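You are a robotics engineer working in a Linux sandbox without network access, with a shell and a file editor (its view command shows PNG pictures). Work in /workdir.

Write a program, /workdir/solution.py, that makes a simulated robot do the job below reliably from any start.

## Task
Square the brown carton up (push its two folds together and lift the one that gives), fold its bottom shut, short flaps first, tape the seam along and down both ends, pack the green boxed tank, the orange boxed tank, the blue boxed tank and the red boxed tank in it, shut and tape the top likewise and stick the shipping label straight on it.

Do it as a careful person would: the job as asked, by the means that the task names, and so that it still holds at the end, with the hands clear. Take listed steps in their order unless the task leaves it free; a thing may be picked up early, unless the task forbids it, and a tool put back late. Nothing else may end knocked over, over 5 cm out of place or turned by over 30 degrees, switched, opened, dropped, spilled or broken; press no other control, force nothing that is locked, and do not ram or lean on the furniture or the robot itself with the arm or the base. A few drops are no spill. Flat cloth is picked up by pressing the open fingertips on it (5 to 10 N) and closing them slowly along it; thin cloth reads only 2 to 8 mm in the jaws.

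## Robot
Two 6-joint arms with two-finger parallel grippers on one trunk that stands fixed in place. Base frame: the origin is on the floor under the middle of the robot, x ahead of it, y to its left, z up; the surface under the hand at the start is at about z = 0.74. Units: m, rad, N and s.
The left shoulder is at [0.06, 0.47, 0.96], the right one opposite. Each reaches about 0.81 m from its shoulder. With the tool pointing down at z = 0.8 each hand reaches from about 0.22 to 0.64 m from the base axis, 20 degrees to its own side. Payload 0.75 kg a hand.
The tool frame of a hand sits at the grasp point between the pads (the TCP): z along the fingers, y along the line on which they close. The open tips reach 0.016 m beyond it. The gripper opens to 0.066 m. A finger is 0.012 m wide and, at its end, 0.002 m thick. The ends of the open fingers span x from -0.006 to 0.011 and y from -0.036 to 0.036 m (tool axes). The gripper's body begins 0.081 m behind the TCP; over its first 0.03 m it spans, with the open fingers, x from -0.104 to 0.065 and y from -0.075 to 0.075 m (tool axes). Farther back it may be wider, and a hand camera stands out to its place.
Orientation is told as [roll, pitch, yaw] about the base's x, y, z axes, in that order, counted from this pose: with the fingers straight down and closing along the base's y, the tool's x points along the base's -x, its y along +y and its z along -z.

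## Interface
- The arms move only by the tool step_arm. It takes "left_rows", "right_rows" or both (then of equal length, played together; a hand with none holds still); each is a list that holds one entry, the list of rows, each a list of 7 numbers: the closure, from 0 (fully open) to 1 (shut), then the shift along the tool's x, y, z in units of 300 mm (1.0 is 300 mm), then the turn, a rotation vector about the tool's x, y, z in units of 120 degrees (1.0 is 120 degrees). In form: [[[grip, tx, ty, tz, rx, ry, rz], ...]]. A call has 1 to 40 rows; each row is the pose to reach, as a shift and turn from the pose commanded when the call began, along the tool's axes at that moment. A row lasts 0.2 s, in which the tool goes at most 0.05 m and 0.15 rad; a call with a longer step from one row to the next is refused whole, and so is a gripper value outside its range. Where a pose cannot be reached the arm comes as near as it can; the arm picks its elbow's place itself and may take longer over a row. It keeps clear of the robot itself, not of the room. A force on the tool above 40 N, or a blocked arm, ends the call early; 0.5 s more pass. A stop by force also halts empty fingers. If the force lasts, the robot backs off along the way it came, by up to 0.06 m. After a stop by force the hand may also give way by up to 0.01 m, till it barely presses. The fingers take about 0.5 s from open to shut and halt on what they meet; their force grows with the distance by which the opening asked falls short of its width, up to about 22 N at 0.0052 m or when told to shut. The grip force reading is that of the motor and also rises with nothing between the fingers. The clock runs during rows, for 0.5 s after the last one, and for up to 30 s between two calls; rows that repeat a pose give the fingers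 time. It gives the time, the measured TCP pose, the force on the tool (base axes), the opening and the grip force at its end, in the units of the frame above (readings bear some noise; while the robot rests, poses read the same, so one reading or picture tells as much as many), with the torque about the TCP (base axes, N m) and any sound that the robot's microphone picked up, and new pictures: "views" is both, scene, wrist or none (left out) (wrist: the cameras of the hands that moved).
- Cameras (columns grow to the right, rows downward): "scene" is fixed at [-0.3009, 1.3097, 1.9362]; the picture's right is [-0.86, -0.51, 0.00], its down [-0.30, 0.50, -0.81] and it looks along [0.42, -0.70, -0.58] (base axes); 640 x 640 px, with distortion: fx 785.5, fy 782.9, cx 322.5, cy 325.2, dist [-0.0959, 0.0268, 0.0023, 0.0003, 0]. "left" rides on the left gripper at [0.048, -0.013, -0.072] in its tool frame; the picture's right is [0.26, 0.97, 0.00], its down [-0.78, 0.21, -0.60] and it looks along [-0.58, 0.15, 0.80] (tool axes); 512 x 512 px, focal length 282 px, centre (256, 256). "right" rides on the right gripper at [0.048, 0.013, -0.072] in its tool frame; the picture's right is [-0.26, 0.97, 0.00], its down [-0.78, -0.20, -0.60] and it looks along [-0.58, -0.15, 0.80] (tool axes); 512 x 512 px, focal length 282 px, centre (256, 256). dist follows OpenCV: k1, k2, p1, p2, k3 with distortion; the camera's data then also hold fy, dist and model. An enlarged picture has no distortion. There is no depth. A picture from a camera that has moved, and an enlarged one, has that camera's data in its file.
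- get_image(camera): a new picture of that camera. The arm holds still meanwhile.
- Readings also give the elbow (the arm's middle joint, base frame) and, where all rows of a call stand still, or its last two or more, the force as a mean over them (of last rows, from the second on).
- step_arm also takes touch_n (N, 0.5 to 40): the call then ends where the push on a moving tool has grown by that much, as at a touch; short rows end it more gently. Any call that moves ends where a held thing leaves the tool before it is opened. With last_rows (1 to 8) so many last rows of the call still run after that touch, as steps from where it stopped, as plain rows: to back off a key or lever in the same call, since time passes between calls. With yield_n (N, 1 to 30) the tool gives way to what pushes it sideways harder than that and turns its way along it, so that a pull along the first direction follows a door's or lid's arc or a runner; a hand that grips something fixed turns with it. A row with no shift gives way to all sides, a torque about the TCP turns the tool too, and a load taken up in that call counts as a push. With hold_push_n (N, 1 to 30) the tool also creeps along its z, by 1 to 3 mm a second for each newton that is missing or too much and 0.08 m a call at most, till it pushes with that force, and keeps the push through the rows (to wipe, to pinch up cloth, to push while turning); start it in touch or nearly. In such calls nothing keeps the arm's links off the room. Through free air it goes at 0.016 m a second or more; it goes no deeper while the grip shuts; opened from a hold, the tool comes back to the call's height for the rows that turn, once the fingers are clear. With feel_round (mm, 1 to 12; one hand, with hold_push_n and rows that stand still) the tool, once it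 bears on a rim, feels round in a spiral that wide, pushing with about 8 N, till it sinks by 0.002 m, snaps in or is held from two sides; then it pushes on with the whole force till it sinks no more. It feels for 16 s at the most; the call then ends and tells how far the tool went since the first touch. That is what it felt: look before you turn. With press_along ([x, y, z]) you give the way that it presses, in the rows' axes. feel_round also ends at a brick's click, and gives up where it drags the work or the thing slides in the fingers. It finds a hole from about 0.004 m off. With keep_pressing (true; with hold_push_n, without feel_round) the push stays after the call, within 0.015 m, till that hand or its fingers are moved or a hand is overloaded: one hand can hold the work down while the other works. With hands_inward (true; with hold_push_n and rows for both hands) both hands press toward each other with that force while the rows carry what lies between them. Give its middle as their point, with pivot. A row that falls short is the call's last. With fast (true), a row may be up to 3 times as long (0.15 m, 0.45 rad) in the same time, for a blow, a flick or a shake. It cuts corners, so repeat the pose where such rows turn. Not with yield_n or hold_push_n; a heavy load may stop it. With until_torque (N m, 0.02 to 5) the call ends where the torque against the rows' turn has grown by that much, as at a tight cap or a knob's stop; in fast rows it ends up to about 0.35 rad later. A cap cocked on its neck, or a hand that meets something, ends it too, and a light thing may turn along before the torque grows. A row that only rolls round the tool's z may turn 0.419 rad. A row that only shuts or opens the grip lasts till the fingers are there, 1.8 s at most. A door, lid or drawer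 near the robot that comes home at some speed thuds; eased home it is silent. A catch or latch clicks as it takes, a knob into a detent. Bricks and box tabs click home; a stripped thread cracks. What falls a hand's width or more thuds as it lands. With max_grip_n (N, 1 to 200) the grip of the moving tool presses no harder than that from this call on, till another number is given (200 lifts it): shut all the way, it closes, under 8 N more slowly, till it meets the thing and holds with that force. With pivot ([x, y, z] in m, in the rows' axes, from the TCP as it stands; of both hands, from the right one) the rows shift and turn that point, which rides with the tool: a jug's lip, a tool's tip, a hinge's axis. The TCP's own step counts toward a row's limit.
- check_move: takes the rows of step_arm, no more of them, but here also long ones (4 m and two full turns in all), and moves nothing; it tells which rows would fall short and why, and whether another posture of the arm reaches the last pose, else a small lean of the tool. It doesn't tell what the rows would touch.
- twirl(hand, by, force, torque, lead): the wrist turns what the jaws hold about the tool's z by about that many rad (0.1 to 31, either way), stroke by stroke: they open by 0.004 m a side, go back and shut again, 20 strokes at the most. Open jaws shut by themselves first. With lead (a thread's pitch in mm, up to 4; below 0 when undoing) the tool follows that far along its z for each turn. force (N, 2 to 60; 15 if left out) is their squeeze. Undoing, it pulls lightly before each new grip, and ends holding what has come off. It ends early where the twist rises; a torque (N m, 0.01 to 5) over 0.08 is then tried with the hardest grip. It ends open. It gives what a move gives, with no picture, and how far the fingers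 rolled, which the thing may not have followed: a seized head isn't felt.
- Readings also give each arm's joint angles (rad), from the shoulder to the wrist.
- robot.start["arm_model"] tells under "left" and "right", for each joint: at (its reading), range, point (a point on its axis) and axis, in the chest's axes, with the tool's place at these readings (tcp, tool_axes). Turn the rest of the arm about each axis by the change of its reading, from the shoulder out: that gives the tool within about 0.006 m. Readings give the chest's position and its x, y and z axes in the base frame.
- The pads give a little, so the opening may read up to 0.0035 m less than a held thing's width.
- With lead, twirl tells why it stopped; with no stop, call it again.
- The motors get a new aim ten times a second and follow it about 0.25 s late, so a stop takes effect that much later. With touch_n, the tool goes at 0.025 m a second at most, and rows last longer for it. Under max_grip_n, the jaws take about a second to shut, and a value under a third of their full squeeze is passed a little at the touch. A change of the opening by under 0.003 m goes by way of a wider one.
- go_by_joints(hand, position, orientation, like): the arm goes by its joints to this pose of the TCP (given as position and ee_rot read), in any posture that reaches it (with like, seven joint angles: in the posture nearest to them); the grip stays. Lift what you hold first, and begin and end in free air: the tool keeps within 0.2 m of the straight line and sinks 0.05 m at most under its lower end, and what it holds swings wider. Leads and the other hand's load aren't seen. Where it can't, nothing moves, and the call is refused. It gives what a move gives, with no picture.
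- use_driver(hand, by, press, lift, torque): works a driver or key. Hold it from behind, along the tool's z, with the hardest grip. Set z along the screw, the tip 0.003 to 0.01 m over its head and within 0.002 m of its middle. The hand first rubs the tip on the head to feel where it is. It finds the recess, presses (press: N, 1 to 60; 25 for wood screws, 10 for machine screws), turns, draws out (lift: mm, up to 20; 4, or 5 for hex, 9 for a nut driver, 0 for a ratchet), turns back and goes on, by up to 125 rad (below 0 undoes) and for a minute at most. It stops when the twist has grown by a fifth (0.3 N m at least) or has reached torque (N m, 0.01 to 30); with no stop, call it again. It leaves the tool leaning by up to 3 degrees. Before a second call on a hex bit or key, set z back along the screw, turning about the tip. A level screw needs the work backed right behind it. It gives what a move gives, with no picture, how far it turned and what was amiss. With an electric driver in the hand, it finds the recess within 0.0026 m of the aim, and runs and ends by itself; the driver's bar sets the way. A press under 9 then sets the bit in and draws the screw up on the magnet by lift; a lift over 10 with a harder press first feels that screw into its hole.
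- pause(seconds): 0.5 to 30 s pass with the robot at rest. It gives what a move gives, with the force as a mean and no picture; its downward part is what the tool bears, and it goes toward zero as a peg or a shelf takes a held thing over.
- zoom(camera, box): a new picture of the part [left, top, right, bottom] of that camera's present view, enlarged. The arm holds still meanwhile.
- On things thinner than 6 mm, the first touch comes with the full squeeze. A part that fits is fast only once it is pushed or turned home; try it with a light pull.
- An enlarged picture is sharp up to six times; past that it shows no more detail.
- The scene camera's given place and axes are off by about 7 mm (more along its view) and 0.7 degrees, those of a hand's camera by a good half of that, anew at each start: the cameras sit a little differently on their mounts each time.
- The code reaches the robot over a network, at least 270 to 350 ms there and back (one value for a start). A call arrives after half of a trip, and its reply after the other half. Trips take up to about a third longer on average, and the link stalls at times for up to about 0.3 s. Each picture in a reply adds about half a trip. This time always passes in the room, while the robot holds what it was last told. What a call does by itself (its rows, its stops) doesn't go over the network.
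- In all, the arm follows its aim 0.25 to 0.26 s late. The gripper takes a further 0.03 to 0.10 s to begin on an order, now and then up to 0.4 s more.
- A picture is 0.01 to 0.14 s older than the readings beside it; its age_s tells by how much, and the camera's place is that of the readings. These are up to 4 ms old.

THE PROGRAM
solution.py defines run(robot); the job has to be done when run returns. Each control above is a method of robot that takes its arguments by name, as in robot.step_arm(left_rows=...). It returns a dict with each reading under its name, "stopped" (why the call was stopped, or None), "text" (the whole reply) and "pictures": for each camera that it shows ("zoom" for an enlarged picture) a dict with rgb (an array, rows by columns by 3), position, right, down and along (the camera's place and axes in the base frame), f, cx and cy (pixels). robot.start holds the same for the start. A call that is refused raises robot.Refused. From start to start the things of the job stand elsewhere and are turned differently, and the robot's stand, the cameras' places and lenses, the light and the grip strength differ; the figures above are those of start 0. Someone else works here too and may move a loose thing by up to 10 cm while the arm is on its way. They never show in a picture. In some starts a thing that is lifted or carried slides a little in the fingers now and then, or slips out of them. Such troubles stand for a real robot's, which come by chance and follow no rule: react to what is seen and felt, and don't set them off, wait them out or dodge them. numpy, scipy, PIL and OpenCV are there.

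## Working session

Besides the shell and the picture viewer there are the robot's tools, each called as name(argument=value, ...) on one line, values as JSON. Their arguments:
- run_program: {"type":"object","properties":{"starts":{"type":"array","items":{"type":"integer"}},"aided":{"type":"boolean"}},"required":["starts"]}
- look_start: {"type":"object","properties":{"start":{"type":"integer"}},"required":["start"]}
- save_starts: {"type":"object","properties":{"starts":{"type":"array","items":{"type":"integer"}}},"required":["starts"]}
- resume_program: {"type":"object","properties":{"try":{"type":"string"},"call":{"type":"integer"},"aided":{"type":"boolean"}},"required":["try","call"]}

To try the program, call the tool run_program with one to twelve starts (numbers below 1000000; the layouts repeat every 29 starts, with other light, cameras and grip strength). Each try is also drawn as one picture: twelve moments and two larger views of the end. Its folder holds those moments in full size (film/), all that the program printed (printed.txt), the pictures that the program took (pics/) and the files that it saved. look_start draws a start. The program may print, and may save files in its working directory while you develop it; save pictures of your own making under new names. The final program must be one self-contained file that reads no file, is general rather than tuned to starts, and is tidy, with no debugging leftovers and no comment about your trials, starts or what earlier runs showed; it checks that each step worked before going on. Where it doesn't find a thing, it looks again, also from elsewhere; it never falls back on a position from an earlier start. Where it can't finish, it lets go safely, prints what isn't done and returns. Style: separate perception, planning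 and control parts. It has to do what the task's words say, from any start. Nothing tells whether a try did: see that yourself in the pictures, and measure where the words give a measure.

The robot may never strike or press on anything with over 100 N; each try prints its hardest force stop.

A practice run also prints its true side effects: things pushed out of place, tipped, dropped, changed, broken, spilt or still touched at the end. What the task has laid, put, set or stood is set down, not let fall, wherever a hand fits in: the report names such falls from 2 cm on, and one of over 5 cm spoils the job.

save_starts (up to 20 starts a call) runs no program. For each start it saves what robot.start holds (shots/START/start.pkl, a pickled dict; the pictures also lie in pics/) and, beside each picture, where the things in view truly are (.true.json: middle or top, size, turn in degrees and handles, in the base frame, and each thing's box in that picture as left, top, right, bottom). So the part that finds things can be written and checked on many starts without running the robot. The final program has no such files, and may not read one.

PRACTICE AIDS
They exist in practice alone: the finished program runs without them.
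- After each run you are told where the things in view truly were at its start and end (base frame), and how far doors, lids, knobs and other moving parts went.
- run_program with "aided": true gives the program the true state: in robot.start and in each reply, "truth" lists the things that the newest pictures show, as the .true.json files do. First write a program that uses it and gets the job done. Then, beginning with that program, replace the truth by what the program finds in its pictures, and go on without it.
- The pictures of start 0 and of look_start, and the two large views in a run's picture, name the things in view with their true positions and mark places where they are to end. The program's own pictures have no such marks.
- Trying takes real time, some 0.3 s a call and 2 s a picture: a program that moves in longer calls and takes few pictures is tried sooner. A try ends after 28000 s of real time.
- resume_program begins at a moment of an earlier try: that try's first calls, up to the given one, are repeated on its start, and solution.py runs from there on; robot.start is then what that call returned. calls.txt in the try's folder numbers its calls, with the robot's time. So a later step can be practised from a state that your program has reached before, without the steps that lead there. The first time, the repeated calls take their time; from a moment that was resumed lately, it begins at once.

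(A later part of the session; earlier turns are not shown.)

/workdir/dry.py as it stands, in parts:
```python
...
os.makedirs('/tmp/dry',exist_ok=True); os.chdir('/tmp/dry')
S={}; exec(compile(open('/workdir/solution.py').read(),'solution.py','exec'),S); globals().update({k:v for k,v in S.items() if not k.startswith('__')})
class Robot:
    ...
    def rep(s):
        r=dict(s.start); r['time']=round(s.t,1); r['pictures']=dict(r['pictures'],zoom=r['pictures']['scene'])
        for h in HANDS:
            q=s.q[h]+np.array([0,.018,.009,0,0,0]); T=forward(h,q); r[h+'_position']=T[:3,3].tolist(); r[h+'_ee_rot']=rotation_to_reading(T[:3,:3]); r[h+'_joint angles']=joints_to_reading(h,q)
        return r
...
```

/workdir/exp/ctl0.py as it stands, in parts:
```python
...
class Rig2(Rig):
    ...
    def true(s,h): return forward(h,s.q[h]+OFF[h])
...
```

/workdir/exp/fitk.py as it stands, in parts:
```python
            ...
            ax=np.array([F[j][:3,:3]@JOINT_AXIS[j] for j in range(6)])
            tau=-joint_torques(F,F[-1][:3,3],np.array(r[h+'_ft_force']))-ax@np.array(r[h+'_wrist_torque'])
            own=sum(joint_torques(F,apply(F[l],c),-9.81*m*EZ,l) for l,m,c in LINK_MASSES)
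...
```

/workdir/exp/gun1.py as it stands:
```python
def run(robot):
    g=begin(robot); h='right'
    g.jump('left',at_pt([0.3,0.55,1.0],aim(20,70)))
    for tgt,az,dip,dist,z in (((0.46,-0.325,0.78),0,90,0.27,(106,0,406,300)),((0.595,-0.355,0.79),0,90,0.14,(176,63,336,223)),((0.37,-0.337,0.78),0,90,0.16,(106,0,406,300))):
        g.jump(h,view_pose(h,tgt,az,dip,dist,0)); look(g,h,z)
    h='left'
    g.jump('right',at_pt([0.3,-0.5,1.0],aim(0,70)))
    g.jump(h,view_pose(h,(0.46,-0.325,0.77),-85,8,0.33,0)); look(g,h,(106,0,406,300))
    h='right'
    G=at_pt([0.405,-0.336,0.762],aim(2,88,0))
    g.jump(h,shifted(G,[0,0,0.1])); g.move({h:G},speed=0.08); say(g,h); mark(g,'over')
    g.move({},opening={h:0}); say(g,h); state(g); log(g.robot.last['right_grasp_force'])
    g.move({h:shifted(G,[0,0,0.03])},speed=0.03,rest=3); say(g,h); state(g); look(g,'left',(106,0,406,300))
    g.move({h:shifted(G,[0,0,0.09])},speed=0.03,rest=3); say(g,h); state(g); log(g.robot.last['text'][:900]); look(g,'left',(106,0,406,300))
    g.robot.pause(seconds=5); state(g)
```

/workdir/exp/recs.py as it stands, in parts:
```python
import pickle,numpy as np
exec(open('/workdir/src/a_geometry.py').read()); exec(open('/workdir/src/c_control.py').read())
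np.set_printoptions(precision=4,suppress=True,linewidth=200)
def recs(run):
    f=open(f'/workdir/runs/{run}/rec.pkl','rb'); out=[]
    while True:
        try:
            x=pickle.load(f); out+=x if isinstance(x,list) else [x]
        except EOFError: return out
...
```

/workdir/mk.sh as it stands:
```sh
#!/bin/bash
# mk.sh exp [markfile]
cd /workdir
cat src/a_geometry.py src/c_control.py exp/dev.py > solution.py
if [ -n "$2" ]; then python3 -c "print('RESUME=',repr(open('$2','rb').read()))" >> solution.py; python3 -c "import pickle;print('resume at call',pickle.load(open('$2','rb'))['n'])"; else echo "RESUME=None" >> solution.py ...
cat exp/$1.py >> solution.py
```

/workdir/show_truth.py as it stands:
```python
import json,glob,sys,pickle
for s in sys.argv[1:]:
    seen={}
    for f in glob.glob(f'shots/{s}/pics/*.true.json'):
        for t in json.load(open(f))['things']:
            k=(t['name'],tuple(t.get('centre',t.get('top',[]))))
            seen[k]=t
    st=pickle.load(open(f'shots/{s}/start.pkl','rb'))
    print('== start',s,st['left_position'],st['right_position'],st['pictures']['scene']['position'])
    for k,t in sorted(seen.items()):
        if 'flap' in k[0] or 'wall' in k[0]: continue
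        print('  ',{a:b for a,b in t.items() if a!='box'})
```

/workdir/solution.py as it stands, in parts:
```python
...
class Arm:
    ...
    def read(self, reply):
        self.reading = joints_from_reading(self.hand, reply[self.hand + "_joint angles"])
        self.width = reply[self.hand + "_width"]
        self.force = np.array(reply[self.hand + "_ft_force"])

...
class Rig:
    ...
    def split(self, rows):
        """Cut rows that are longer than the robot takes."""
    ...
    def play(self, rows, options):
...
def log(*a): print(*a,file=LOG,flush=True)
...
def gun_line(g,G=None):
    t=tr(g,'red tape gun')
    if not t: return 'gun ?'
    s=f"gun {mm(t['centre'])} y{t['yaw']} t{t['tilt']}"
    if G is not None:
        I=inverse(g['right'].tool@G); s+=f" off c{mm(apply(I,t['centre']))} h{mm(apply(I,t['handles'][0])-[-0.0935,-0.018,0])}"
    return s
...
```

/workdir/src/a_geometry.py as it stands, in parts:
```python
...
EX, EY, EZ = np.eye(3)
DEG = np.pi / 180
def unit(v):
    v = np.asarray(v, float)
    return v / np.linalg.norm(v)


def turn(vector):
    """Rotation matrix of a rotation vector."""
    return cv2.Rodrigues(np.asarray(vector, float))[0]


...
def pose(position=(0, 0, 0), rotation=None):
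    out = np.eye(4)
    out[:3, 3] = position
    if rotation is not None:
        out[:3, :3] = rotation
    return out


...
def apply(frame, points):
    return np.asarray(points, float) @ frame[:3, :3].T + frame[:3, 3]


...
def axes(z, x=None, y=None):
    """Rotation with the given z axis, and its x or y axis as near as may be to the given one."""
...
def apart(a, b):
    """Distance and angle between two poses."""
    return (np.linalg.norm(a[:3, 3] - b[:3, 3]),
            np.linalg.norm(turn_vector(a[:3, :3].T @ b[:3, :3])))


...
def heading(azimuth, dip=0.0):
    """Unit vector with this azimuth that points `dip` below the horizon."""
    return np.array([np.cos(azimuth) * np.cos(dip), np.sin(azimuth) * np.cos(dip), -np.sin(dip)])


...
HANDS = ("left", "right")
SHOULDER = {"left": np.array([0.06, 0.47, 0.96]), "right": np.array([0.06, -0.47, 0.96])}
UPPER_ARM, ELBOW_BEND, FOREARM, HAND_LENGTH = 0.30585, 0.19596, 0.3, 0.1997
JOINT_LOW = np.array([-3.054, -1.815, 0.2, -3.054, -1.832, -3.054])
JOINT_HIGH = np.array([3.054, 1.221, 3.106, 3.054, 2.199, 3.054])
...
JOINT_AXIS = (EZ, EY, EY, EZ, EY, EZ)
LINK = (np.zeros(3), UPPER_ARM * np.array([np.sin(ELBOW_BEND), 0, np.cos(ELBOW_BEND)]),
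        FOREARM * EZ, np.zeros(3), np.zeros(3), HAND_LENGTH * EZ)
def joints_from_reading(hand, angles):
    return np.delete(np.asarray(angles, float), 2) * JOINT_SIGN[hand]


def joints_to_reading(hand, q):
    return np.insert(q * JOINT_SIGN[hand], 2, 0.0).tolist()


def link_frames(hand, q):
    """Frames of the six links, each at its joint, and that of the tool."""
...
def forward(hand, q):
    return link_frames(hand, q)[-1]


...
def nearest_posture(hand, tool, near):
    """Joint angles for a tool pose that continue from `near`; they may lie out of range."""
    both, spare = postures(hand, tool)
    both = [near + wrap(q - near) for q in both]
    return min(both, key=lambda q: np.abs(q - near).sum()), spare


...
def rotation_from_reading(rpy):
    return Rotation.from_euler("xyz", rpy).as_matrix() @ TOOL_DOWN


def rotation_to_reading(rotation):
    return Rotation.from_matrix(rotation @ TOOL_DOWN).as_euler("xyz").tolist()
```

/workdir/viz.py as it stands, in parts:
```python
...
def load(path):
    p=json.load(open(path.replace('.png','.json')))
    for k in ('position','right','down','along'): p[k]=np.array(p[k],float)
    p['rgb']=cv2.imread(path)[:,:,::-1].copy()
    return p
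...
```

View /tmp/m.png

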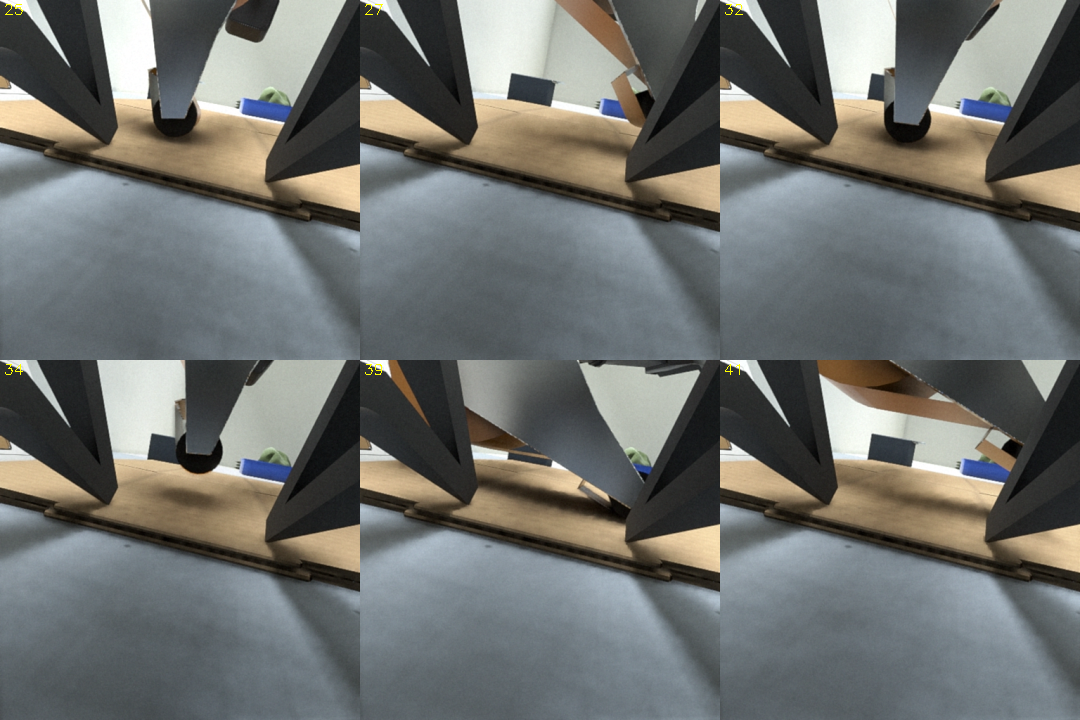

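```bash
mkdir -p /workdir/sim && cd /workdir && for g in egl osmesa; do MUJOCO_GL=$g timeout 60 python3 -c "
import mujoco,time
m=mujoco.MjModel.from_xml_string('<mujoco><worldbody><light pos=\"0 0 2\"/><geom size=\".1\"/></worldbody></mujoco>');d=mujoco.MjData(m);mujoco.mj_forward(m,d)
r=mujoco.Renderer(m,400,400);t=time.time();r.update_scene(d);print('$g',r.render().mean(),time.time()-t)" 2>&1 | tail -1; done; python3 show_truth.py 0 1 2 3 4 5 6 7 8 9 | cut -c1-330 | head -60
```

```text
AttributeError: 'NoneType' object has no attribute 'eglQueryString'
AttributeError: 'NoneType' object has no attribute 'glGetError'
== start 0 [0.3272, 0.3304, 1.0739] [0.2875, 0.0017, 1.0557] [-0.3009  1.3097  1.9362]
   {'name': 'boxed tank', 'centre': [0.32, 0.394, 0.761], 'size': [0.115, 0.052, 0.042], 'yaw': 75.0, 'tilt': 0, 'foot_top_z': [0.74, 0.782]}
   {'name': 'boxed tank', 'centre': [0.35, 0.275, 0.761], 'size': [0.115, 0.052, 0.042], 'yaw': 3.0, 'tilt': 0, 'foot_top_z': [0.74, 0.782]}
   {'name': 'boxed tank', 'centre': [0.459, 0.461, 0.761], 'size': [0.115, 0.052, 0.042], 'yaw': 29.0, 'tilt': 0, 'foot_top_z': [0.74, 0.782]}
   {'name': 'boxed tank', 'centre': [0.482, 0.33, 0.761], 'size': [0.115, 0.052, 0.042], 'yaw': 173.0, 'tilt': 0, 'foot_top_z': [0.74, 0.782]}
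   {'name': 'brown carton', 'centre': [0.44, 0.07, 0.742], 'size': [0.25, 0.101, 0.004], 'yaw': -90.0, 'tilt': 0, 'foot_top_z': [0.74, 0.743]}
   {'name': 'brown carton inside', 'top': [0.395, 0.07, 0.823], 'size': [0.238, 0.148], 'yaw': -90.0}
   {'name': 'shipping label', 'centre': [0.555, -0.45, 0.815], 'size': [0.076, 0.114, 0.0], 'yaw': -90.0, 'tilt': 0, 'foot_top_z': [0.814, 0.816]}
   {'name': 'spray mask', 'centre': [0.375, 0.62, 0.754], 'size': [0.13, 0.047, 0.028], 'yaw': -89.0, 'tilt': 0, 'foot_top_z': [0.74, 0.768]}
== start 1 [0.4207, 0.2427, 1.0097] [0.3453, -0.0666, 0.9724] [-0.1322  1.3267  1.8386]
   {'name': 'boxed tank', 'centre': [0.393, 0.326, 0.761], 'size': [0.115, 0.052, 0.042], 'yaw': 123.0, 'tilt': 0, 'foot_top_z': [0.74, 0.782]}
   {'name': 'boxed tank', 'centre': [0.417, 0.205, 0.761], 'size': [0.115, 0.052, 0.042], 'yaw': 3.0, 'tilt': 0, 'foot_top_z': [0.74, 0.782]}
   {'name': 'boxed tank', 'centre': [0.534, 0.356, 0.761], 'size': [0.115, 0.052, 0.042], 'yaw': 113.0, 'tilt': 0, 'foot_top_z': [0.74, 0.782]}
   {'name': 'boxed tank', 'centre': [0.58, 0.212, 0.761], 'size': [0.115, 0.052, 0.042], 'yaw': -79.0, 'tilt': 0, 'foot_top_z': [0.74, 0.782]}
   {'name': 'brown carton', 'centre': [0.43, 0.015, 0.742], 'size': [0.25, 0.101, 0.004], 'yaw': -75.0, 'tilt': 0, 'foot_top_z': [0.74, 0.743]}
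   {'name': 'brown carton inside', 'top': [0.387, 0.004, 0.823], 'size': [0.238, 0.148], 'yaw': -75.0}
   {'name': 'leaflet', 'centre': [0.734, 0.21, 0.873], 'size': [0.42, 0.193, 0.265], 'yaw': -90.0, 'tilt': 0, 'foot_top_z': [0.74, 1.005]}
   {'name': 'shipping label', 'centre': [0.602, -0.51, 0.815], 'size': [0.076, 0.114, 0.0], 'yaw': -105.0, 'tilt': 0, 'foot_top_z': [0.814, 0.816]}
== start 2 [0.3446, 0.3071, 1.0752] [0.2852, -0.0412, 1.0415] [0.1235 0.5065 1.7323]
   {'name': 'boxed tank', 'centre': [0.369, 0.257, 0.761], 'size': [0.115, 0.052, 0.042], 'yaw': -93.0, 'tilt': 0, 'foot_top_z': [0.74, 0.782]}
   {'name': 'boxed tank', 'centre': [0.403, 0.398, 0.761], 'size': [0.115, 0.052, 0.042], 'yaw': -126.0, 'tilt': 0, 'foot_top_z': [0.74, 0.782]}
   {'name': 'boxed tank', 'centre': [0.48, 0.229, 0.761], 'size': [0.115, 0.052, 0.042], 'yaw': -20.0, 'tilt': 0, 'foot_top_z': [0.74, 0.782]}
   {'name': 'boxed tank', 'centre': [0.527, 0.382, 0.761], 'size': [0.115, 0.052, 0.042], 'yaw': 98.0, 'tilt': 0, 'foot_top_z': [0.74, 0.782]}
   {'name': 'brown carton', 'centre': [0.462, 0.034, 0.742], 'size': [0.25, 0.101, 0.004], 'yaw': -101.0, 'tilt': 0, 'foot_top_z': [0.74, 0.743]}
   {'name': 'brown carton inside', 'top': [0.419, 0.043, 0.823], 'size': [0.238, 0.148], 'yaw': -101.0}
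   {'name': 'shipping label', 'centre': [0.596, -0.482, 0.815], 'size': [0.076, 0.114, 0.0], 'yaw': -89.0, 'tilt': 0, 'foot_top_z': [0.814, 0.816]}
== start 3 [0.4108, 0.3688, 0.9911] [0.2861, -0.0252, 0.9462] [-0.1974 -0.8857  2.3186]
   {'name': 'boxed tank', 'centre': [0.392, 0.397, 0.761], 'size': [0.115, 0.052, 0.042], 'yaw': -83.0, 'tilt': 0, 'foot_top_z': [0.74, 0.782]}
   {'name': 'boxed tank', 'centre': [0.407, 0.259, 0.761], 'size': [0.115, 0.052, 0.042], 'yaw': 3.0, 'tilt': 0, 'foot_top_z': [0.74, 0.782]}
   {'name': 'boxed tank', 'centre': [0.502, 0.407, 0.761], 'size': [0.115, 0.052, 0.042], 'yaw': -58.0, 'tilt': 0, 'foot_top_z': [0.74, 0.782]}
   {'name': 'boxed tank', 'centre': [0.561, 0.28, 0.761], 'size': [0.115, 0.052, 0.042], 'yaw': 2.0, 'tilt': 0, 'foot_top_z': [0.74, 0.782]}
   {'name': 'brown carton', 'centre': [0.441, 0.073, 0.742], 'size': [0.25, 0.101, 0.004], 'yaw': -78.0, 'tilt': 0, 'foot_top_z': [0.74, 0.743]}
   {'name': 'shipping label', 'centre': [0.721, -0.443, 0.815], 'size': [0.076, 0.114, 0.0], 'yaw': -100.0, 'tilt': 0, 'foot_top_z': [0.814, 0.816]}
   {'name': 'spray mask', 'centre': [0.425, 0.62, 0.754], 'size': [0.13, 0.047, 0.028], 'yaw': -89.0, 'tilt': 0, 'foot_top_z': [0.74, 0.768]}
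   {'name': 'spray mask', 'centre': [0.495, 0.62, 0.754], 'size': [0.13, 0.047, 0.028], 'yaw': -88.0, 'tilt': 0, 'foot_top_z': [0.74, 0.768]}
== start 4 [0.3759, 0.1809, 0.9853] [0.3435, -0.0788, 1.0182] [-0.3429 -1.2005  2.0812]
   {'name': 'boxed tank', 'centre': [0.368, 0.331, 0.761], 'size': [0.115, 0.052, 0.042], 'yaw': 84.0, 'tilt': 0, 'foot_top_z': [0.74, 0.782]}
   {'name': 'boxed tank', 'centre': [0.437, 0.182, 0.761], 'size': [0.115, 0.052, 0.042], 'yaw': -2.0, 'tilt': 0, 'foot_top_z': [0.74, 0.782]}
   {'name': 'boxed tank', 'centre': [0.482, 0.366, 0.761], 'size': [0.115, 0.052, 0.042], 'yaw': 4.0, 'tilt': 0, 'foot_top_z': [0.74, 0.782]}
   {'name': 'boxed tank', 'centre': [0.547, 0.27, 0.761], 'size': [0.115, 0.052, 0.042], 'yaw': 2.0, 'tilt': 0, 'foot_top_z': [0.74, 0.782]}
   {'name': 'brown carton', 'centre': [0.49, -0.03, 0.742], 'size': [0.25, 0.101, 0.004], 'yaw': -90.0, 'tilt': 0, 'foot_top_z': [0.74, 0.743]}
   {'name': 'brown carton inside', 'top': [0.445, -0.03, 0.823], 'size': [0.238, 0.148], 'yaw': -90.0}
   {'name': 'shipping label', 'centre': [0.605, -0.55, 0.815], 'size': [0.076, 0.114, 0.0], 'yaw': -90.0, 'tilt': 0, 'foot_top_z': [0.814, 0.816]}
== start 5 [0.3447, 0.3028, 1.0143] [0.286, -0.034, 1.0489] [0.2227 0.7621 1.5154]
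   {'name': 'boxed tank', 'centre': [0.354, 0.436, 0.761], 'size': [0.115, 0.052, 0.042], 'yaw': 13.0, 'tilt': 0, 'foot_top_z': [0.74, 0.782]}
   {'name': 'boxed tank', 'centre': [0.36, 0.294, 0.761], 'size': [0.115, 0.052, 0.042], 'yaw': -15.0, 'tilt': 0, 'foot_top_z': [0.74, 0.782]}
   {'name': 'boxed tank', 'centre': [0.491, 0.422, 0.761], 'size': [0.115, 0.052, 0.042], 'yaw': 113.0, 'tilt': 0, 'foot_top_z': [0.74, 0.782]}
   {'name': 'boxed tank', 'centre': [0.508, 0.273, 0.761], 'size': [0.115, 0.052, 0.042], 'yaw': -9.0, 'tilt': 0, 'foot_top_z': [0.74, 0.782]}
   {'name': 'brown carton', 'centre': [0.362, 0.092, 0.742], 'size': [0.25, 0.101, 0.004], 'yaw': -88.0, 'tilt': 0, 'foot_top_z': [0.74, 0.743]}
   {'name': 'brown carton inside', 'top': [0.317, 0.09, 0.823], 'size': [0.238, 0.148], 'yaw': -88.0}
   {'name': 'leaflet', 'centre': [0.684, 0.26, 0.873], 'size': [0.42, 0.193, 0.265], 'yaw': -90.0, 'tilt': 0, 'foot_top_z': [0.74, 1.005]}
   {'name': 'shipping label', 'centre': [0.473, -0.457, 0.815], 'size': [0.076, 0.114, 0.0], 'yaw': -103.0, 'tilt': 0, 'foot_top_z': [0.814, 0.816]}
== start 6 [0.4241, 0.4287, 1.0555] [0.2858, -0.0334, 1.0536] [-0.5033  1.2589  1.7564]
   {'name': 'boxed tank', 'centre': [0.374, 0.346, 0.761], 'size': [0.115, 0.052, 0.042], 'yaw': -15.0, 'tilt': 0, 'foot_top_z': [0.74, 0.782]}
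   {'name': 'boxed tank', 'centre': [0.493, 0.45, 0.761], 'size': [0.115, 0.052, 0.042], 'yaw': -168.0, 'tilt': 0, 'foot_top_z': [0.74, 0.782]}
   {'name': 'boxed tank', 'centre': [0.52, 0.259, 0.761], 'size': [0.115, 0.052, 0.042], 'yaw': -34.0, 'tilt': 0, 'foot_top_z': [0.74, 0.782]}
   {'name': 'boxed tank', 'centre': [0.547, 0.37, 0.761], 'size': [0.115, 0.052, 0.042], 'yaw': 2.0, 'tilt': 0, 'foot_top_z': [0.74, 0.782]}
   {'name': 'brown carton', 'centre': [0.49, 0.07, 0.742], 'size': [0.25, 0.101, 0.004], 'yaw': -90.0, 'tilt': 0, 'foot_top_z': [0.74, 0.743]}
   {'name': 'brown carton inside', 'top': [0.445, 0.07, 0.823], 'size': [0.238, 0.148], 'yaw': -90.0}
   {'name': 'shipping label', 'centre': [0.605, -0.45, 0.815], 'size': [0.076, 0.114, 0.0], 'yaw': -90.0, 'tilt': 0, 'foot_top_z': [0.814, 0.816]}
```

```bash
cd /workdir && cat > sim/replica.py <<'EOF'
"""My own rough MuJoCo replica of the cell, built from measurements, for designing motions."""
import mujoco,numpy as np,cv2,json,pickle,os
from scipy.spatial import ConvexHull
exec(open('/workdir/src/a_geometry.py').read())
K=np.array([62,240,210,78,37,12.0]); SAGK=np.array([43,380,330,60,150,30]); PLAY=np.array([0.003,0.011,0.009,0.002,0.002,0.003])
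MASSES=((1,0.79,(0.02,0,0.2)),(2,0.73,(0,0,0.186)),(5,0.72,(-0.008,0,0.1)))
MOUNT={"left": pose([0.0485,-0.013,-0.0725],turn([-0.5437,-0.418,1.265])),"right": pose([0.0482,0.013,-0.072],turn([-0.4476,-0.5825,1.76]))}
def S(v): return ' '.join(f'{x:.6g}' for x in np.ravel(v))
def Q(R): return S(np.roll(Rotation.from_matrix(R).as_quat(),1))
def box(name,lo,hi,extra=''):
    lo,hi=np.array(lo,float),np.array(hi,float); return f'<geom name="{name}" type="box" pos="{S((lo+hi)/2)}" size="{S(abs(hi-lo)/2)}" {extra}/>'
def arm(h,play):
    c='class="arm"'; J=lambda j:f'<joint name="{h}{j}" axis="{S(JOINT_AXIS[j])}" frictionloss="{play[j]*K[j]}" damping="{K[j]*0.08}" armature="{[.15,.15,.1,.03,.02,.01][j]}" solreffriction="0.004 1" solimpfriction="0.999 0.9999 0.001"/>'
    s=1 if h=='right' else -1
    fing=''.join(f'<body name="{h}f{k}" gravcomp="1"><joint name="{h}f{k}" type="slide" axis="0 {1-2*k} 0" range="0 0.033" armature="1" damping="150"/><geom name="{h}.finger{k}" type="mesh" mesh="finger{k}" {c} mass="0.02" priority="1" friction="1.0 0.002 0.0001" condim="4"/></body>' for k in(0,1))
    return f'''<body pos="{S(SHOULDER[h])}" gravcomp="1">{J(0)}<geom name="{h}.base" type="cylinder" size="0.05 0.03" {c} mass=".2"/>
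<body gravcomp="1">{J(1)}<geom name="{h}.upper" type="capsule" fromto="0 0 0.02 0 0 0.3" size="0.025" {c} mass=".79"/>
<body pos="{S(LINK[1])}" gravcomp="1">{J(2)}<geom name="{h}.elbow" size="0.045" {c} mass=".2"/><geom name="{h}.fore" type="capsule" fromto="0 0 0.03 0 0 0.26" size="0.028" {c} mass=".5"/>
<body pos="0 0 0.3" gravcomp="1">{J(3)}<geom name="{h}.wrist" size="0.038" {c} mass=".1"/><body gravcomp="1">{J(4)}<geom name="{h}.wrist2" type="capsule" fromto="0 0 0 0 0 0.03" size="0.03" {c} mass=".1"/>
<body name="{h}tool" pos="0 0 {HAND_LENGTH}" gravcomp="1">{J(5)}
{box(h+'.motor',(-.03,-.03,-.165),(.03,.03,-.096),c+' mass=".35"')}{box(h+'.rail',(-.02,-.075,-.096),(.02,.075,-.072),c+' mass=".1"')}
{box(h+'.bracket',(-.104,-.024,-.137),(-.06,.024,-.092),c+' mass=".05"')}{box(h+'.strut',(-.06,-.012,-.137),(-.03,.012,-.115),c+' mass=".01"')}{box(h+'.cam',(.041,s*.015-.012,-.092),(.065,s*.015+.012,-.068),c+' mass=".01"')}{fing}
</body></body></body></body></body></body>'''.replace('class="arm"',f'class="arm" contype="{2 if s>0 else 4}" conaffinity="{5 if s>0 else 3}"')
def wall(name,L,H,inner,P):
    """frame: x along the wall from its hinge, y inward, z up"""
    m=lambda a:f'class="card" mass="{a*P["density"]}"'; out=box('carton.'+name,(0,-.003,-H),(L,0,H),m(L*2*H))
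    for e,s in(('top',1),('bottom',-1)):
        out+=f'<body name="{name} {e}" pos="0 0 {s*H}"><joint name="{name} {e}" axis="{-s} 0 0" range="{P["flap_range"]}" stiffness="{P["kflap"]*L}" damping="{0.03*L}" frictionloss="{P["fr"]*L}" armature="2e-5"/>'+box(f'carton.{name}-{e}',(.003,-.003,0),(L-.003,0,s*.0795),m(L*.08))+'</body>'
    return out+inner
def carton(T,P):
    hinge=lambda n,s:f'<joint name="{n}" axis="0 0 {s}" ref="{np.pi/2}" range="{2*DEG} {P["wall_max"]*DEG}" stiffness="{P["kwall"] if n=="w0" else 0}" frictionloss="{P["fr"]*.38 if n=="w0" else 0}" damping="0.004" armature="1e-4"/>'
    R=turn(EZ*np.pi/2); nest=lambda n,j,s,L,inner:f'<body name="{n}" pos="{L} 0 0" quat="{Q(R)}">{hinge(j,s)}{inner}</body>'
    x=nest('left','w0',-1,.25,wall('left',.16,.047,nest('back','w1',1,.16,wall('back',.25,.0505,nest('right','w2',-1,.25,wall('right',.16,.047,'',P)),P)),P))
    return f'<body name="front" pos="{S(T[:3,3])}" quat="{Q(T[:3,:3])}"><freejoint/>'+wall('front',.25,.0505,x,P)+'</body>'
PARAMS=dict(density=0.52,kwall=0.21,kflap=0.55,fr=0.04,keep=0.6,flap_range='-2.2 3.0',wall_max=178,mu=0.35,mu_card=0.4)
def layout(n):
    p=f'/workdir/sim/layouts.json'; return json.load(open(p))[str(n)]
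class Robot:
    class Refused(Exception): pass
    def __init__(s,n=0,seed=0,noise=1.0,**over):
        P=s.P=dict(PARAMS,**over); L=s.L=layout(n); rng=s.rng=np.random.default_rng(seed); rx,ry=L['room']
        free=lambda name,c,yaw,g:f'<body name="{name}" pos="{S(c)}" quat="{Q(turn(EZ*yaw*DEG))}"><freejoint/>{g}</body>'
        c,yaw=L['carton']; R=turn(EZ*(yaw+90)*DEG)@np.c_[EY,EZ,EX]; T=pose(np.array([c[0],c[1],.7431])-.125*R[:,0],R)
        cols=dict(green='.2 .45 .15 1',orange='.9 .5 .1 1',blue='.1 .3 .7 1',red='.7 .15 .12 1')
        things=''.join(free('tank '+k,[*v[0][:2],.7611],v[1],box('tank.'+k,(-.0575,-.026,-.021),(.0575,.026,.021),f'mass=".08" rgba="{cols[k]}"')) for k,v in L['tanks'].items())
        things+=free('gun',[*L['gun'][0][:2],.7691],L['gun'][1],box('gun.handle',(-.1535,-.0295,-.015),(-.031,-.0075,.015),'mass=".06" rgba=".7 .1 .1 1"')+box('gun.plate',(-.041,-.04,-.029),(.08,.021,-.027),'mass=".05" rgba=".8 .8 .8 1"')+box('gun.plate2',(.08,-.055,-.029),(.14,-.03,-.027),'mass=".02" rgba=".8 .8 .8 1"')+'<geom name="gun.roll" type="cylinder" pos=".031 .009 0" size=".0535 .025" mass=".19" rgba=".7 .45 .15 1"/><geom name="gun.roller" type="cylinder" pos=".141 -.05 0" size=".012 .026" mass=".02" rgba=".1 .1 .1 1" priority="2" friction=".15"/>'+box('gun.blade',(.128,-.03,-.025),(.131,-.025,.025),'mass=".003"'))
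        lc,ly=L['label']; d=heading((ly+90)*DEG)
        things+=free('feeder',[*(np.array(lc)+.026*d)[:2],.7776],ly+90,box('feeder',(-.059,-.06,-.0375),(.059,.06,.0375),'mass=".6" rgba=".12 .13 .16 1"')+box('label',(-.083,-.038,.037),(.031,.038,.038),'mass=".001" rgba="1 1 1 1"'))
        st=box('table',(.24+rx,-.53+ry-.1,.70),(.78+rx,.5+ry,.74),'rgba=".6 .66 .72 1"')+box('stand',(-.2,-.65,.7),(.19,.65,.83),'rgba=".2 .2 .2 1"')+box('wall',(.8+rx,-1,.7),(.82+rx,1,1.2),'rgba=".85 .85 .8 1"')
        st+=f'<geom name="leaflet" type="box" pos="{.655+rx} {.26+ry} .873" size=".003 .21 .149" euler="0 0.47 0" rgba=".95 .95 .9 1"/>'
        fv=lambda k:S([[x,(1-2*k)*y,z] for z,xs,t in((.016,(-.002,.008),.002),(-.03,(-.019,.019),.022),(-.05,(-.027,.027),.0255),(-.072,(-.02,.02),.0255)) for x in xs for y in(0,t)])
        s.play={h:PLAY*(1+noise*rng.normal(0,.15,6)) for h in HANDS}; s.err={h:noise*rng.normal(0,.002,6) for h in HANDS}
        xml=f'''<mujoco><compiler angle="radian"/><option timestep="0.001" integrator="implicitfast" cone="elliptic" impratio="10"><flag multiccd="enable"/></option>
<default><geom friction="{P['mu']}" solref="0.003 1" solimp="0.97 0.995 0.0005"/><default class="arm"><geom rgba=".25 .25 .27 1" friction=".5"/></default><default class="card"><geom rgba=".72 .55 .35 1" friction="{min(P['mu'],P['mu_card'])}"/></default></default>
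<asset><mesh name="finger0" vertex="{fv(0)}"/><mesh name="finger1" vertex="{fv(1)}"/></asset>
<worldbody>{st}{things}{carton(T,P)}{''.join(arm(h,s.play[h]) for h in HANDS)}</worldbody>
<contact>{''.join(f'<exclude body1="{a}" body2="{b}"/>' for a,b in(('front','right'),('front','back'),('left','right')))}{''.join(f'<exclude body1="{h}f0" body2="{h}f1"/>' for h in HANDS)}</contact>
<equality><joint joint1="w1" joint2="w0" solref=".002 1" solimp=".999 .9999 .001"/><joint joint1="w2" joint2="w0" solref=".002 1" solimp=".999 .9999 .001"/>{''.join(f'<joint joint1="{h}f0" joint2="{h}f1" solref=".003 1" solimp=".99 .999 .001"/>' for h in HANDS)}</equality>
<actuator>{''.join(''.join(f'<position joint="{h}{j}" kp="{K[j]}"/>' for j in range(6))+''.join(f'<position joint="{h}f{k}" kp="8460" forcerange="-22 22"/>' for k in(0,1)) for h in HANDS)}</actuator></mujoco>'''
        m=s.m=mujoco.MjModel.from_xml_string(xml); d=s.d=mujoco.MjData(m)
        s.adr={h:m.joint(h+'0').qposadr[0] for h in HANDS}; s.dof={h:m.joint(h+'0').dofadr[0] for h in HANDS}
        s.flaps=[f'{w} {e}' for e in('bottom','top') for w in('front','left','back','right')]
        s.creases=np.array([m.joint(n).qposadr[0] for n in['w0']+s.flaps]); m.qpos_spring[s.creases]=0; m.qpos_spring[s.creases[0]]=2*DEG
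        for n in('w0','w1','w2'): d.joint(n).qpos=2*DEG
        s.qc={}; s.cmd={}; s.grip={h:0 for h in HANDS}
        for h in HANDS:
            s.qc[h]=joints_from_reading(h,L['q'][h]); s.cmd[h]=forward(h,s.qc[h]); d.qpos[s.adr[h]:s.adr[h]+8]=[*(s.qc[h]+s.err[h]),.033,.033]
        s.queue=[]; s.touched={}; s.frames=[]; s.hulls={}; s.hook=None; s.wait(0.5); d.time=0; s.frames=[]; s.first={t['id']:t for t in s.truth()}; s.start=s.reply()
        s.start['pictures']={}
    def tick(s):
        m,d=s.m,s.d; s.queue.append({h:(s.qc[h].copy(),s.grip[h]) for h in HANDS}); now=s.queue[0]
        if len(s.queue)>8: s.queue.pop(0)
        for i,h in enumerate(HANDS):
            q,c=now[h]; d.ctrl[8*i:8*i+8]=[*(q+s.err[h]),*[.033*(1-c)-(.003 if c>=1 else 0)]*2]
            if len(s.frames)==0 or round(d.time/.02)%5==0:
                F=link_frames(h,q); t=np.zeros(6)
                for l,ms,cc in MASSES:
                    p=apply(F[l],cc)
                    for j in range(1,l+1): r=p-F[j][:3,3]; a=F[j][:3,:3]@JOINT_AXIS[j]; t[j]+=9.81*ms*(r[0]*a[1]-r[1]*a[0])
                d.qfrc_applied[s.dof[h]:s.dof[h]+6]=t*K/SAGK
        mujoco.mj_step(m,d,20)
        a=d.qpos[s.creases]; r=m.qpos_spring[s.creases]; k=s.P['keep']
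        m.qpos_spring[s.creases]=np.clip(np.where(a>0,np.maximum(r,k*a),np.minimum(r,k*a)),a-1.3,a+1.3)
        for g1,g2 in d.contact.geom[d.contact.dist<0]:
            s.touched.setdefault((g1,g2),[]).append(d.time)
        if round(d.time/.02)%10==0: s.frames.append((d.time,d.qpos.copy()))
        if s.hook: s.hook(s)
    def wait(s,t):
        for _ in range(round(t/.02)): s.tick()
    def q(s,h): return s.d.qpos[s.adr[h]:s.adr[h]+6]-s.err[h]
    def wrench(s,h):
        F=link_frames(h,s.q(h)); ax=np.array([F[j][:3,:3]@JOINT_AXIS[j] for j in range(6)]); J=np.c_[np.cross(ax,F[-1][:3,3]-np.array([f[:3,3] for f in F[:6]])),ax]
        t=(s.d.qfrc_actuator+s.d.qfrc_applied)[s.dof[h]:s.dof[h]+6]; return -np.linalg.solve(J.T@J+1e-5*np.eye(6),J.T@t)
    def body(s,n): b=s.d.body(n); return pose(b.xpos,b.xmat.reshape(3,3))
    def truth(s):
        def one(name,id,T,**k): return dict(name=name,id=id,centre=T[:3,3].round(3).tolist(),yaw=round(np.arctan2(T[1,0],T[0,0])/DEG),tilt=round(np.arccos(np.clip(T[2,2],-1,1))/DEG),pose=T,**k)
        F=s.body('front'); th=round(s.d.joint('w0').qpos[0]/DEG,1)
        out=[one('brown carton','carton',F@pose([.125,-.0015,0],np.c_[-EX,EZ,EY]))]
        for w,L in(('left',.16),('back',.25),('right',.16)): out.append(dict(name=f'brown carton {w} wall',id=w,now=round(180-th,1) if w=='back' else th,centre=apply(s.body(w),[L/2,-.0015,0]).tolist(),axis=(-F[:3,2]).tolist()))
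        for n in s.flaps:
            L=.25 if n[0] in'fb' else .16; B=s.body(n); out.append(dict(name=f'brown carton {n} flap',id=n,now=round(s.d.joint(n).qpos[0]/DEG,1),pivot=apply(B,[L/2,0,0]).tolist()))
        G=s.body('gun'); out.append(one('red tape gun','gun',G,handles=[apply(G,[-.0935,-.018,0]).tolist()]))
        out+=[one('boxed tank',k,s.body('tank '+k)) for k in s.L['tanks']]; out.append(one('shipping label','label',s.body('feeder')@pose([-.026,0,.0375],turn(-EZ*np.pi/2))))
        return out
    def reply(s,stopped=None):
        r=dict(stopped=stopped,text='',time=round(s.d.time,1),truth=s.truth())
        for h in HANDS:
            T=forward(h,s.q(h)); w=s.wrench(h)
            r.update({h+'_position':T[:3,3].tolist(),h+'_ee_rot':rotation_to_reading(T[:3,:3]),h+'_joint angles':np.round(joints_to_reading(h,s.q(h)),3).tolist(),h+'_ft_force':w[:3].round(1).tolist(),h+'_wrist_torque':w[3:].round(2).tolist(),h+'_width':round(s.d.qpos[s.adr[h]+6:s.adr[h]+8].sum(),4),h+'_grasp_force':0})
        return r
    def solve(s,h,T,near):
        q,sp=nearest_posture(h,T,near); lim=np.minimum(q-JOINT_LOW,JOINT_HIGH-q)
        if sp<0 or lim.min()<0: s.bad(h,'REACH' if sp<0 else f'LIMIT{lim.argmin()}')
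        return np.clip(q,JOINT_LOW,JOINT_HIGH)
    def bad(s,h,w): s.touched.setdefault((h,w),[]).append(s.d.time)
    def glide(s,to,t):
        a={h:s.qc[h] for h in to}; n=round(t/.02)
        for i in range(n):
            for h in to: s.qc[h]=a[h]+(to[h]-a[h])*(i+1)/n
            s.tick()
    def step_arm(s,**k):
        s.wait(.16); hs=[h for h in HANDS if h+'_rows' in k]; c0=dict(s.cmd); stopped=None
        for h in hs:
            if 'max_grip_n' in k: f=min(22,k['max_grip_n']); i=8*HANDS.index(h)+6; s.m.actuator_forcerange[i:i+2]=[-f,22]
        for i in range(len(k[hs[0]+'_rows'][0])):
            to={}; t=.2
            for h in hs:
                r=np.array(k[h+'_rows'][0][i]); T=c0[h]@pose(r[1:4]*.3,turn(r[4:]*120*DEG)); dd,da=apart(T,s.cmd[h])
                if dd>.0501 or da>.1501: raise s.Refused('step')
                to[h]=s.solve(h,T,s.qc[h]); jump=np.abs(to[h]-s.qc[h]).max(); t=max(t,jump/2)
                if jump>0.5: s.bad(h,'WHIRL')
                if r[0]!=s.grip[h] and dd<1e-4: t=.6
                s.cmd[h]=T; s.grip[h]=r[0]
            s.glide(to,t)
            if max(np.linalg.norm(s.wrench(h)[:3]) for h in hs)>40:
                stopped='the force on the tool passed its limit'
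                for h in hs: s.qc[h]=s.q(h).copy(); s.cmd[h]=forward(h,s.qc[h])
                break
        s.wait(.5); r=s.reply(stopped); s.wait(.16); return r
    def go_by_joints(s,hand,position,orientation,like=None):
        T=pose(position,rotation_from_reading(orientation)); q=s.solve(hand,T,joints_from_reading(hand,like)); s.cmd[hand]=T
        s.glide({hand:q},max(1.2,np.abs(q-s.qc[hand]).max()/1.2)); s.wait(.8); return s.reply()
    def pause(s,seconds): s.wait(seconds); return s.reply()
    def get_image(s,camera,box=None):
        r=s.reply(); r['pictures']={n:dict(rgb=np.zeros((512,512,3),np.uint8),f=282,cx=256,cy=256) for n in(camera,'zoom')}; return r
    zoom=get_image
    # ---- reports and drawing
    def report(s):
        out={}
        for (a,b),ts in s.touched.items():
            if not isinstance(a,str):
                a,b=sorted([s.m.geom(a).name,s.m.geom(b).name]); ga,gb=a.split('.')[0],b.split('.')[0]
                if ga==gb=='carton' or ('table' in(a,b) and not {ga,gb}&set(HANDS)) or ('finger' in b and ga in('carton','gun')): continue
                if ga in('carton','gun') and gb not in HANDS: a=ga
            out.setdefault(f'{a}~{b}',[]).extend(ts)
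        print('CONTACTS',*[f'{k}@{min(v):.1f}-{max(v):.1f}' for k,v in sorted(out.items(),key=lambda kv:min(kv[1]))])
        print('MOVED',*[f"{t['id']} {1000*np.linalg.norm(np.subtract(t['centre'],s.first[t['id']]['centre'])):.0f}" for t in s.truth() if 'yaw' in t and np.linalg.norm(np.subtract(t['centre'],s.first[t['id']]['centre']))>.004])
    def hull(s,g):
        if g not in s.hulls:
            m=s.m; z=m.geom_size[g]; t=m.geom_type[g]; A=np.arange(10)*np.pi/5
            if t==6: V=np.array([[x,y,w] for x in(-1,1) for y in(-1,1) for w in(-1,1)])*z
            elif t==7: i=m.geom_dataid[g]; V=m.mesh_vert[m.mesh_vertadr[i]:][:m.mesh_vertnum[i]].astype(float)
            else:
                rings=[(1,z[1])] if t==5 else [(1,z[1]*(t==3)+.3*z[0]),(.5,z[1]*(t==3)+.9*z[0])]
                V=np.array([[r*z[0]*np.cos(a),r*z[0]*np.sin(a),w*h] for a in A for r,h in rings for w in(-1,1)])
            E=np.unique(ConvexHull(V).equations.round(4),axis=0); s.hulls[g]=(V,[(e,np.where(abs(V@e[:3]+e[3])<3e-4)[0]) for e in E])
        return s.hulls[g]
    def draw(s,time,az=0,el=35,at=(.42,0,.86),span=.8,n=400):
        t,q=min(s.frames,key=lambda f:abs(f[0]-time)); d=mujoco.MjData(s.m); d.qpos=q; mujoco.mj_kinematics(s.m,d)
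        R=axes(heading(az*DEG,el*DEG),y=-EZ-.01*heading(az*DEG)); im=np.full((n,n,3),235,np.uint8); Z=np.full((n,n),9.,np.float32); sc=n/span; light=unit([-.3,-.5,-.8])
        for g in range(s.m.ngeom):
            name=s.m.geom(g).name
            if name=='wall' or (name=='stand' and el<20 and abs(az)<60) or (name=='leaflet' and abs(az)>110): continue
            V,faces=s.hull(g); G=R.T@d.geom_xmat[g].reshape(3,3); W=V@G.T+R.T@(d.geom_xpos[g]-at); px=W[:,:2]*sc+n/2
            for e,idx in faces:
                nn=G@e[:3]
                if nn[2]>-1e-2: continue
                P=cv2.convexHull(px[idx].round().astype(np.int32))[:,0]; lo=np.clip(P.min(0),0,n); hi=np.clip(P.max(0)+1,0,n)
                if (hi<=lo).any(): continue
                M=np.zeros((hi[1]-lo[1],hi[0]-lo[0]),np.uint8); cv2.fillConvexPoly(M,P-lo,1)
                if s.m.geom_type[g]>=6: cv2.polylines(M,[P-lo],True,2)
                v,u=np.mgrid[lo[1]:hi[1],lo[0]:hi[0]]; p=W[idx[0]]; z=np.clip(p[2]-(nn[0]*((u-n/2)/sc-p[0])+nn[1]*((v-n/2)/sc-p[1]))/nn[2],W[idx,2].min(),W[idx,2].max())
                zz=Z[lo[1]:hi[1],lo[0]:hi[0]]; ok=(M>0)&(z<zz); zz[ok]=z[ok]; col=s.m.geom_rgba[g][2::-1]*255*(.55+.6*max(0,nn@light))
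                im[lo[1]:hi[1],lo[0]:hi[0]][ok]=np.clip(np.where(M[ok][:,None]==2,col*.55,col),0,255)
        cv2.putText(im,f'{t:.1f}',(3,14),0,.5,(0,0,200)); return im
    def film(s,times,cols=4,n=360,out='/tmp/m.png',views=({},)):
        ims=[s.draw(t,n=n,**v) for v in views for t in times]
        while len(ims)%cols: ims.append(0*ims[0])
        cv2.imwrite(out,np.vstack([np.hstack(ims[i:i+cols]) for i in range(0,len(ims),cols)]))
EOF
cat > sim/mklayouts.py <<'EOF'
import json,pickle,glob,numpy as np,sys
sys.path.insert(0,'/workdir/exp'); from recs import recs
out={}
for d in sorted(glob.glob('/workdir/shots/*'),key=lambda p:int(p.split('/')[-1])):
    n=int(d.split('/')[-1]); T=[]
    for f in glob.glob(d+'/pics/*.true.json'): T+=json.load(open(f))['things']
    for r in sorted(glob.glob(f'/workdir/runs/*_start{n}/rec.pkl')):
        try:
            for x in recs(r.split('/')[-2])[:25]: T+=[t for t in x.get('truth') or [] if t['name'] in('red tape gun','leaflet','shipping label')]
        except Exception as e: pass
    get=lambda name:next((t for t in T if t['name']==name),None); pr=lambda t:t and [t['centre'],t['yaw']]
    tanks={tuple(t['centre']):t for t in T if t['name']=='boxed tank'}; ts=sorted(tanks.values(),key=lambda t:t['centre'][0]); ts=sorted(ts[:2],key=lambda t:t['centre'][1])+sorted(ts[2:],key=lambda t:t['centre'][1])
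    st=pickle.load(open(d+'/start.pkl','rb')); lf=get('leaflet')
    room=[round(lf['centre'][0]-.684,3),round(lf['centre'][1]-.26,3)] if lf else {0:[0,0],2:[0,-.05],3:[.05,0],4:[.05,-.1],6:[.05,0]}.get(n)
    out[n]=dict(room=room or [0,0],carton=pr(get('brown carton')),label=pr(get('shipping label')),gun=pr(get('red tape gun')),tanks=dict(zip(('green','orange','blue','red'),map(pr,ts))),q={h:st[h+'_joint angles'] for h in('left','right')})
    print(n,room,out[n]['carton'],out[n]['gun'],out[n]['label'],len(ts))
    r=out[n]['room']; out[n]['gun']=out[n]['gun'] or [[.459+r[0],-.316+r[1],.769],2]; out[n]['label']=out[n]['label'] or [[.555+r[0],-.45+r[1],.815],-90]
json.dump(out,open('/workdir/sim/layouts.json','w'))
EOF
python3 sim/mklayouts.py
cat > loc.py <<'EOF'
#!/usr/bin/env python3
"""loc.py [layout] [key=value..]: run solution.py on the local replica; t=1,2,3 draws those times; v=az,el,span"""
import sys,os,time,traceback; sys.path.insert(0,'/workdir/sim')
import replica,numpy as np
kw=dict(a.split('=') for a in sys.argv[1:] if '=' in a); pos=[a for a in sys.argv[1:] if '=' not in a]
times=kw.pop('t',None); views=kw.pop('v','20,35,0.8'); cols=int(kw.pop('cols',4)); px=int(kw.pop('n',330)); quiet=kw.pop('q',None); src=kw.pop('src','/workdir/solution.py')
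d=f'/tmp/loc{os.getpid()}'; os.makedirs(d,exist_ok=True); os.chdir(d)
S={'LOCAL':True}; exec(compile(open(src).read(),src,'exec'),S)
r=replica.Robot(int(pos[0]) if pos else 0,**{k:eval(v) for k,v in kw.items()}); t0=time.time()
try: S['run'](r)
except Exception: traceback.print_exc(limit=-3)
if os.path.exists('log.txt'): os.system(f"sed 's/  */ /g' log.txt | tail -n {quiet or 200}")
r.report(); print(f'sim {r.d.time:.0f}s wall {time.time()-t0:.0f}s'); os.system(f'rm -r {d}')
if times:
    T=np.linspace(*eval(times.replace(':',','))) if ':' in times else eval('['+times+']')
    r.film(T,cols,px,views=[dict(zip(('az','el','span'),eval(v))) for v in views.split('/')])
EOF
chmod +x loc.py; ./mk.sh sq6; ./loc.py 0 t=6:34:8 | sed 's/|red tape.*//; s/|Bb.*//' | cut -c1-400
```

```text
0 [0.0, 0.0] [[0.44, 0.07, 0.742], -90.0] [[0.459, -0.316, 0.769], 2.0] [[0.555, -0.45, 0.815], -90.0] 4
1 [0.05, -0.05] [[0.43, 0.015, 0.742], -75.0] None [[0.602, -0.51, 0.815], -105.0] 4
2 [0, -0.05] [[0.462, 0.034, 0.742], -101.0] None [[0.596, -0.482, 0.815], -89.0] 4
3 [0.05, 0] [[0.441, 0.073, 0.742], -78.0] None [[0.721, -0.443, 0.815], -100.0] 4
4 [0.05, -0.1] [[0.49, -0.03, 0.742], -90.0] None [[0.605, -0.55, 0.815], -90.0] 4
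5 [0.0, 0.0] [[0.362, 0.092, 0.742], -88.0] None [[0.473, -0.457, 0.815], -103.0] 4
6 [0.05, 0] [[0.49, 0.07, 0.742], -90.0] None [[0.605, -0.45, 0.815], -90.0] 4
7 [0.0, 0.0] [[0.44, 0.07, 0.742], -90.0] [[0.459, -0.316, 0.769], 2.0] [[0.555, -0.45, 0.815], -90.0] 4
8 None [[0.447, 0.01, 0.742], -87.0] None [[0.677, -0.507, 0.815], -104.0] 4
9 [0.0, 0.0] [[0.44, 0.07, 0.742], -90.0] None [[0.555, -0.45, 0.815], -90.0] 4
4 down [438.1 202.4 746.4] F[-9. 6. 15.] [ 437.2 -220.8 749.7] F[-6. -2. 13.]
 [441 69 741] y-90 t0
5 in [439.8 203.8 746. ] F[-9. 6. 15.] [ 444.4 -218.4 749.5] F[-15. -14. 13.]
 [444 70 741] y-89 t0
6 push [441.6 204.6 746.3] F[-9. 24. 14.] [ 444.2 -215.9 750.1] F[-13. -32. 12.]
 [445 72 741] y-90 t0
7 10 [441.8 205.1 746.3] F[-9. 25. 14.] [ 442.2 -213.6 767.1] F[ -1. -25. -6.]
 [445 73 741] y-90 t0
8 18 [442. 205.7 746.2] F[-9. 15. 14.] [ 441.7 -209.5 788.5] F[ -1. -14. -5.]
 [444 73 741] y-90 t0
9 30 [442.6 206.5 746.2] F[-9. 10. 14.] [ 441.5 -197.9 818.7] F[ -1. -10. -4.]
 [445 73 741] y-90 t0
10 45 [443.3 208.1 745.7] F[-8. 9. 14.] [ 442.2 -175.2 853.1] F[-2. -9. -0.]
 [445 73 741] y-90 t0
 [445 73 741] y-90 t0
MARK th45 11
12 60 [443.4 208.5 745.7] F[-8. 7. 14.] [ 444.9 -140. 883.3] F[-17. -18. 10.]
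 [446 73 742] y-90 t0
13 75 [443.6 209.1 745.4] F[-7. 7. 14.] [ 447.3 -101.7 900.2] F[-18. -21. 10.]
 [446 73 742] y-90 t0
 STOP 14 the force on the tool passed its limit
14 90 [444.7 211.8 745.5] F[-1. 2. 10.] [ 450.1 -103.2 899.2] F[13. 9. 11.]
 [448 75 742] y-90 t1
 [448 75 742] y-90 t1
MARK th90 15
16 held [444.7 211.8 745.5] F[-1. 2. 10.] [ 450.1 -103.2 899.2] F[13. 9. 11.]
 [448 76 742] y-90 t1
17 back 30 [444.8 211.8 745.5] F[-1. 2. 10.] [ 447.4 -131.5 896.1] F[16. 12. -0.]
 [447 74 741] y-90 t0
18 back 70 [444.8 211.8 745.5] F[-1. 2. 10.] [ 447.1 -171. 883.1] F[15. 10. -1.]
 [447 74 741] y-90 t0
19 back 120 [444.8 211.8 745.5] F[-1. 2. 10.] [ 447.2 -220.5 843.3] F[8. 5. 1.]
 [447 74 741] y-90 t0
 [447 74 741] y-90 t0
CONTACTS left.finger0~table@17.7-35.8 carton.left~left.cam@20.5-21.8
MOVED carton 8
sim 36s wall 4s
```

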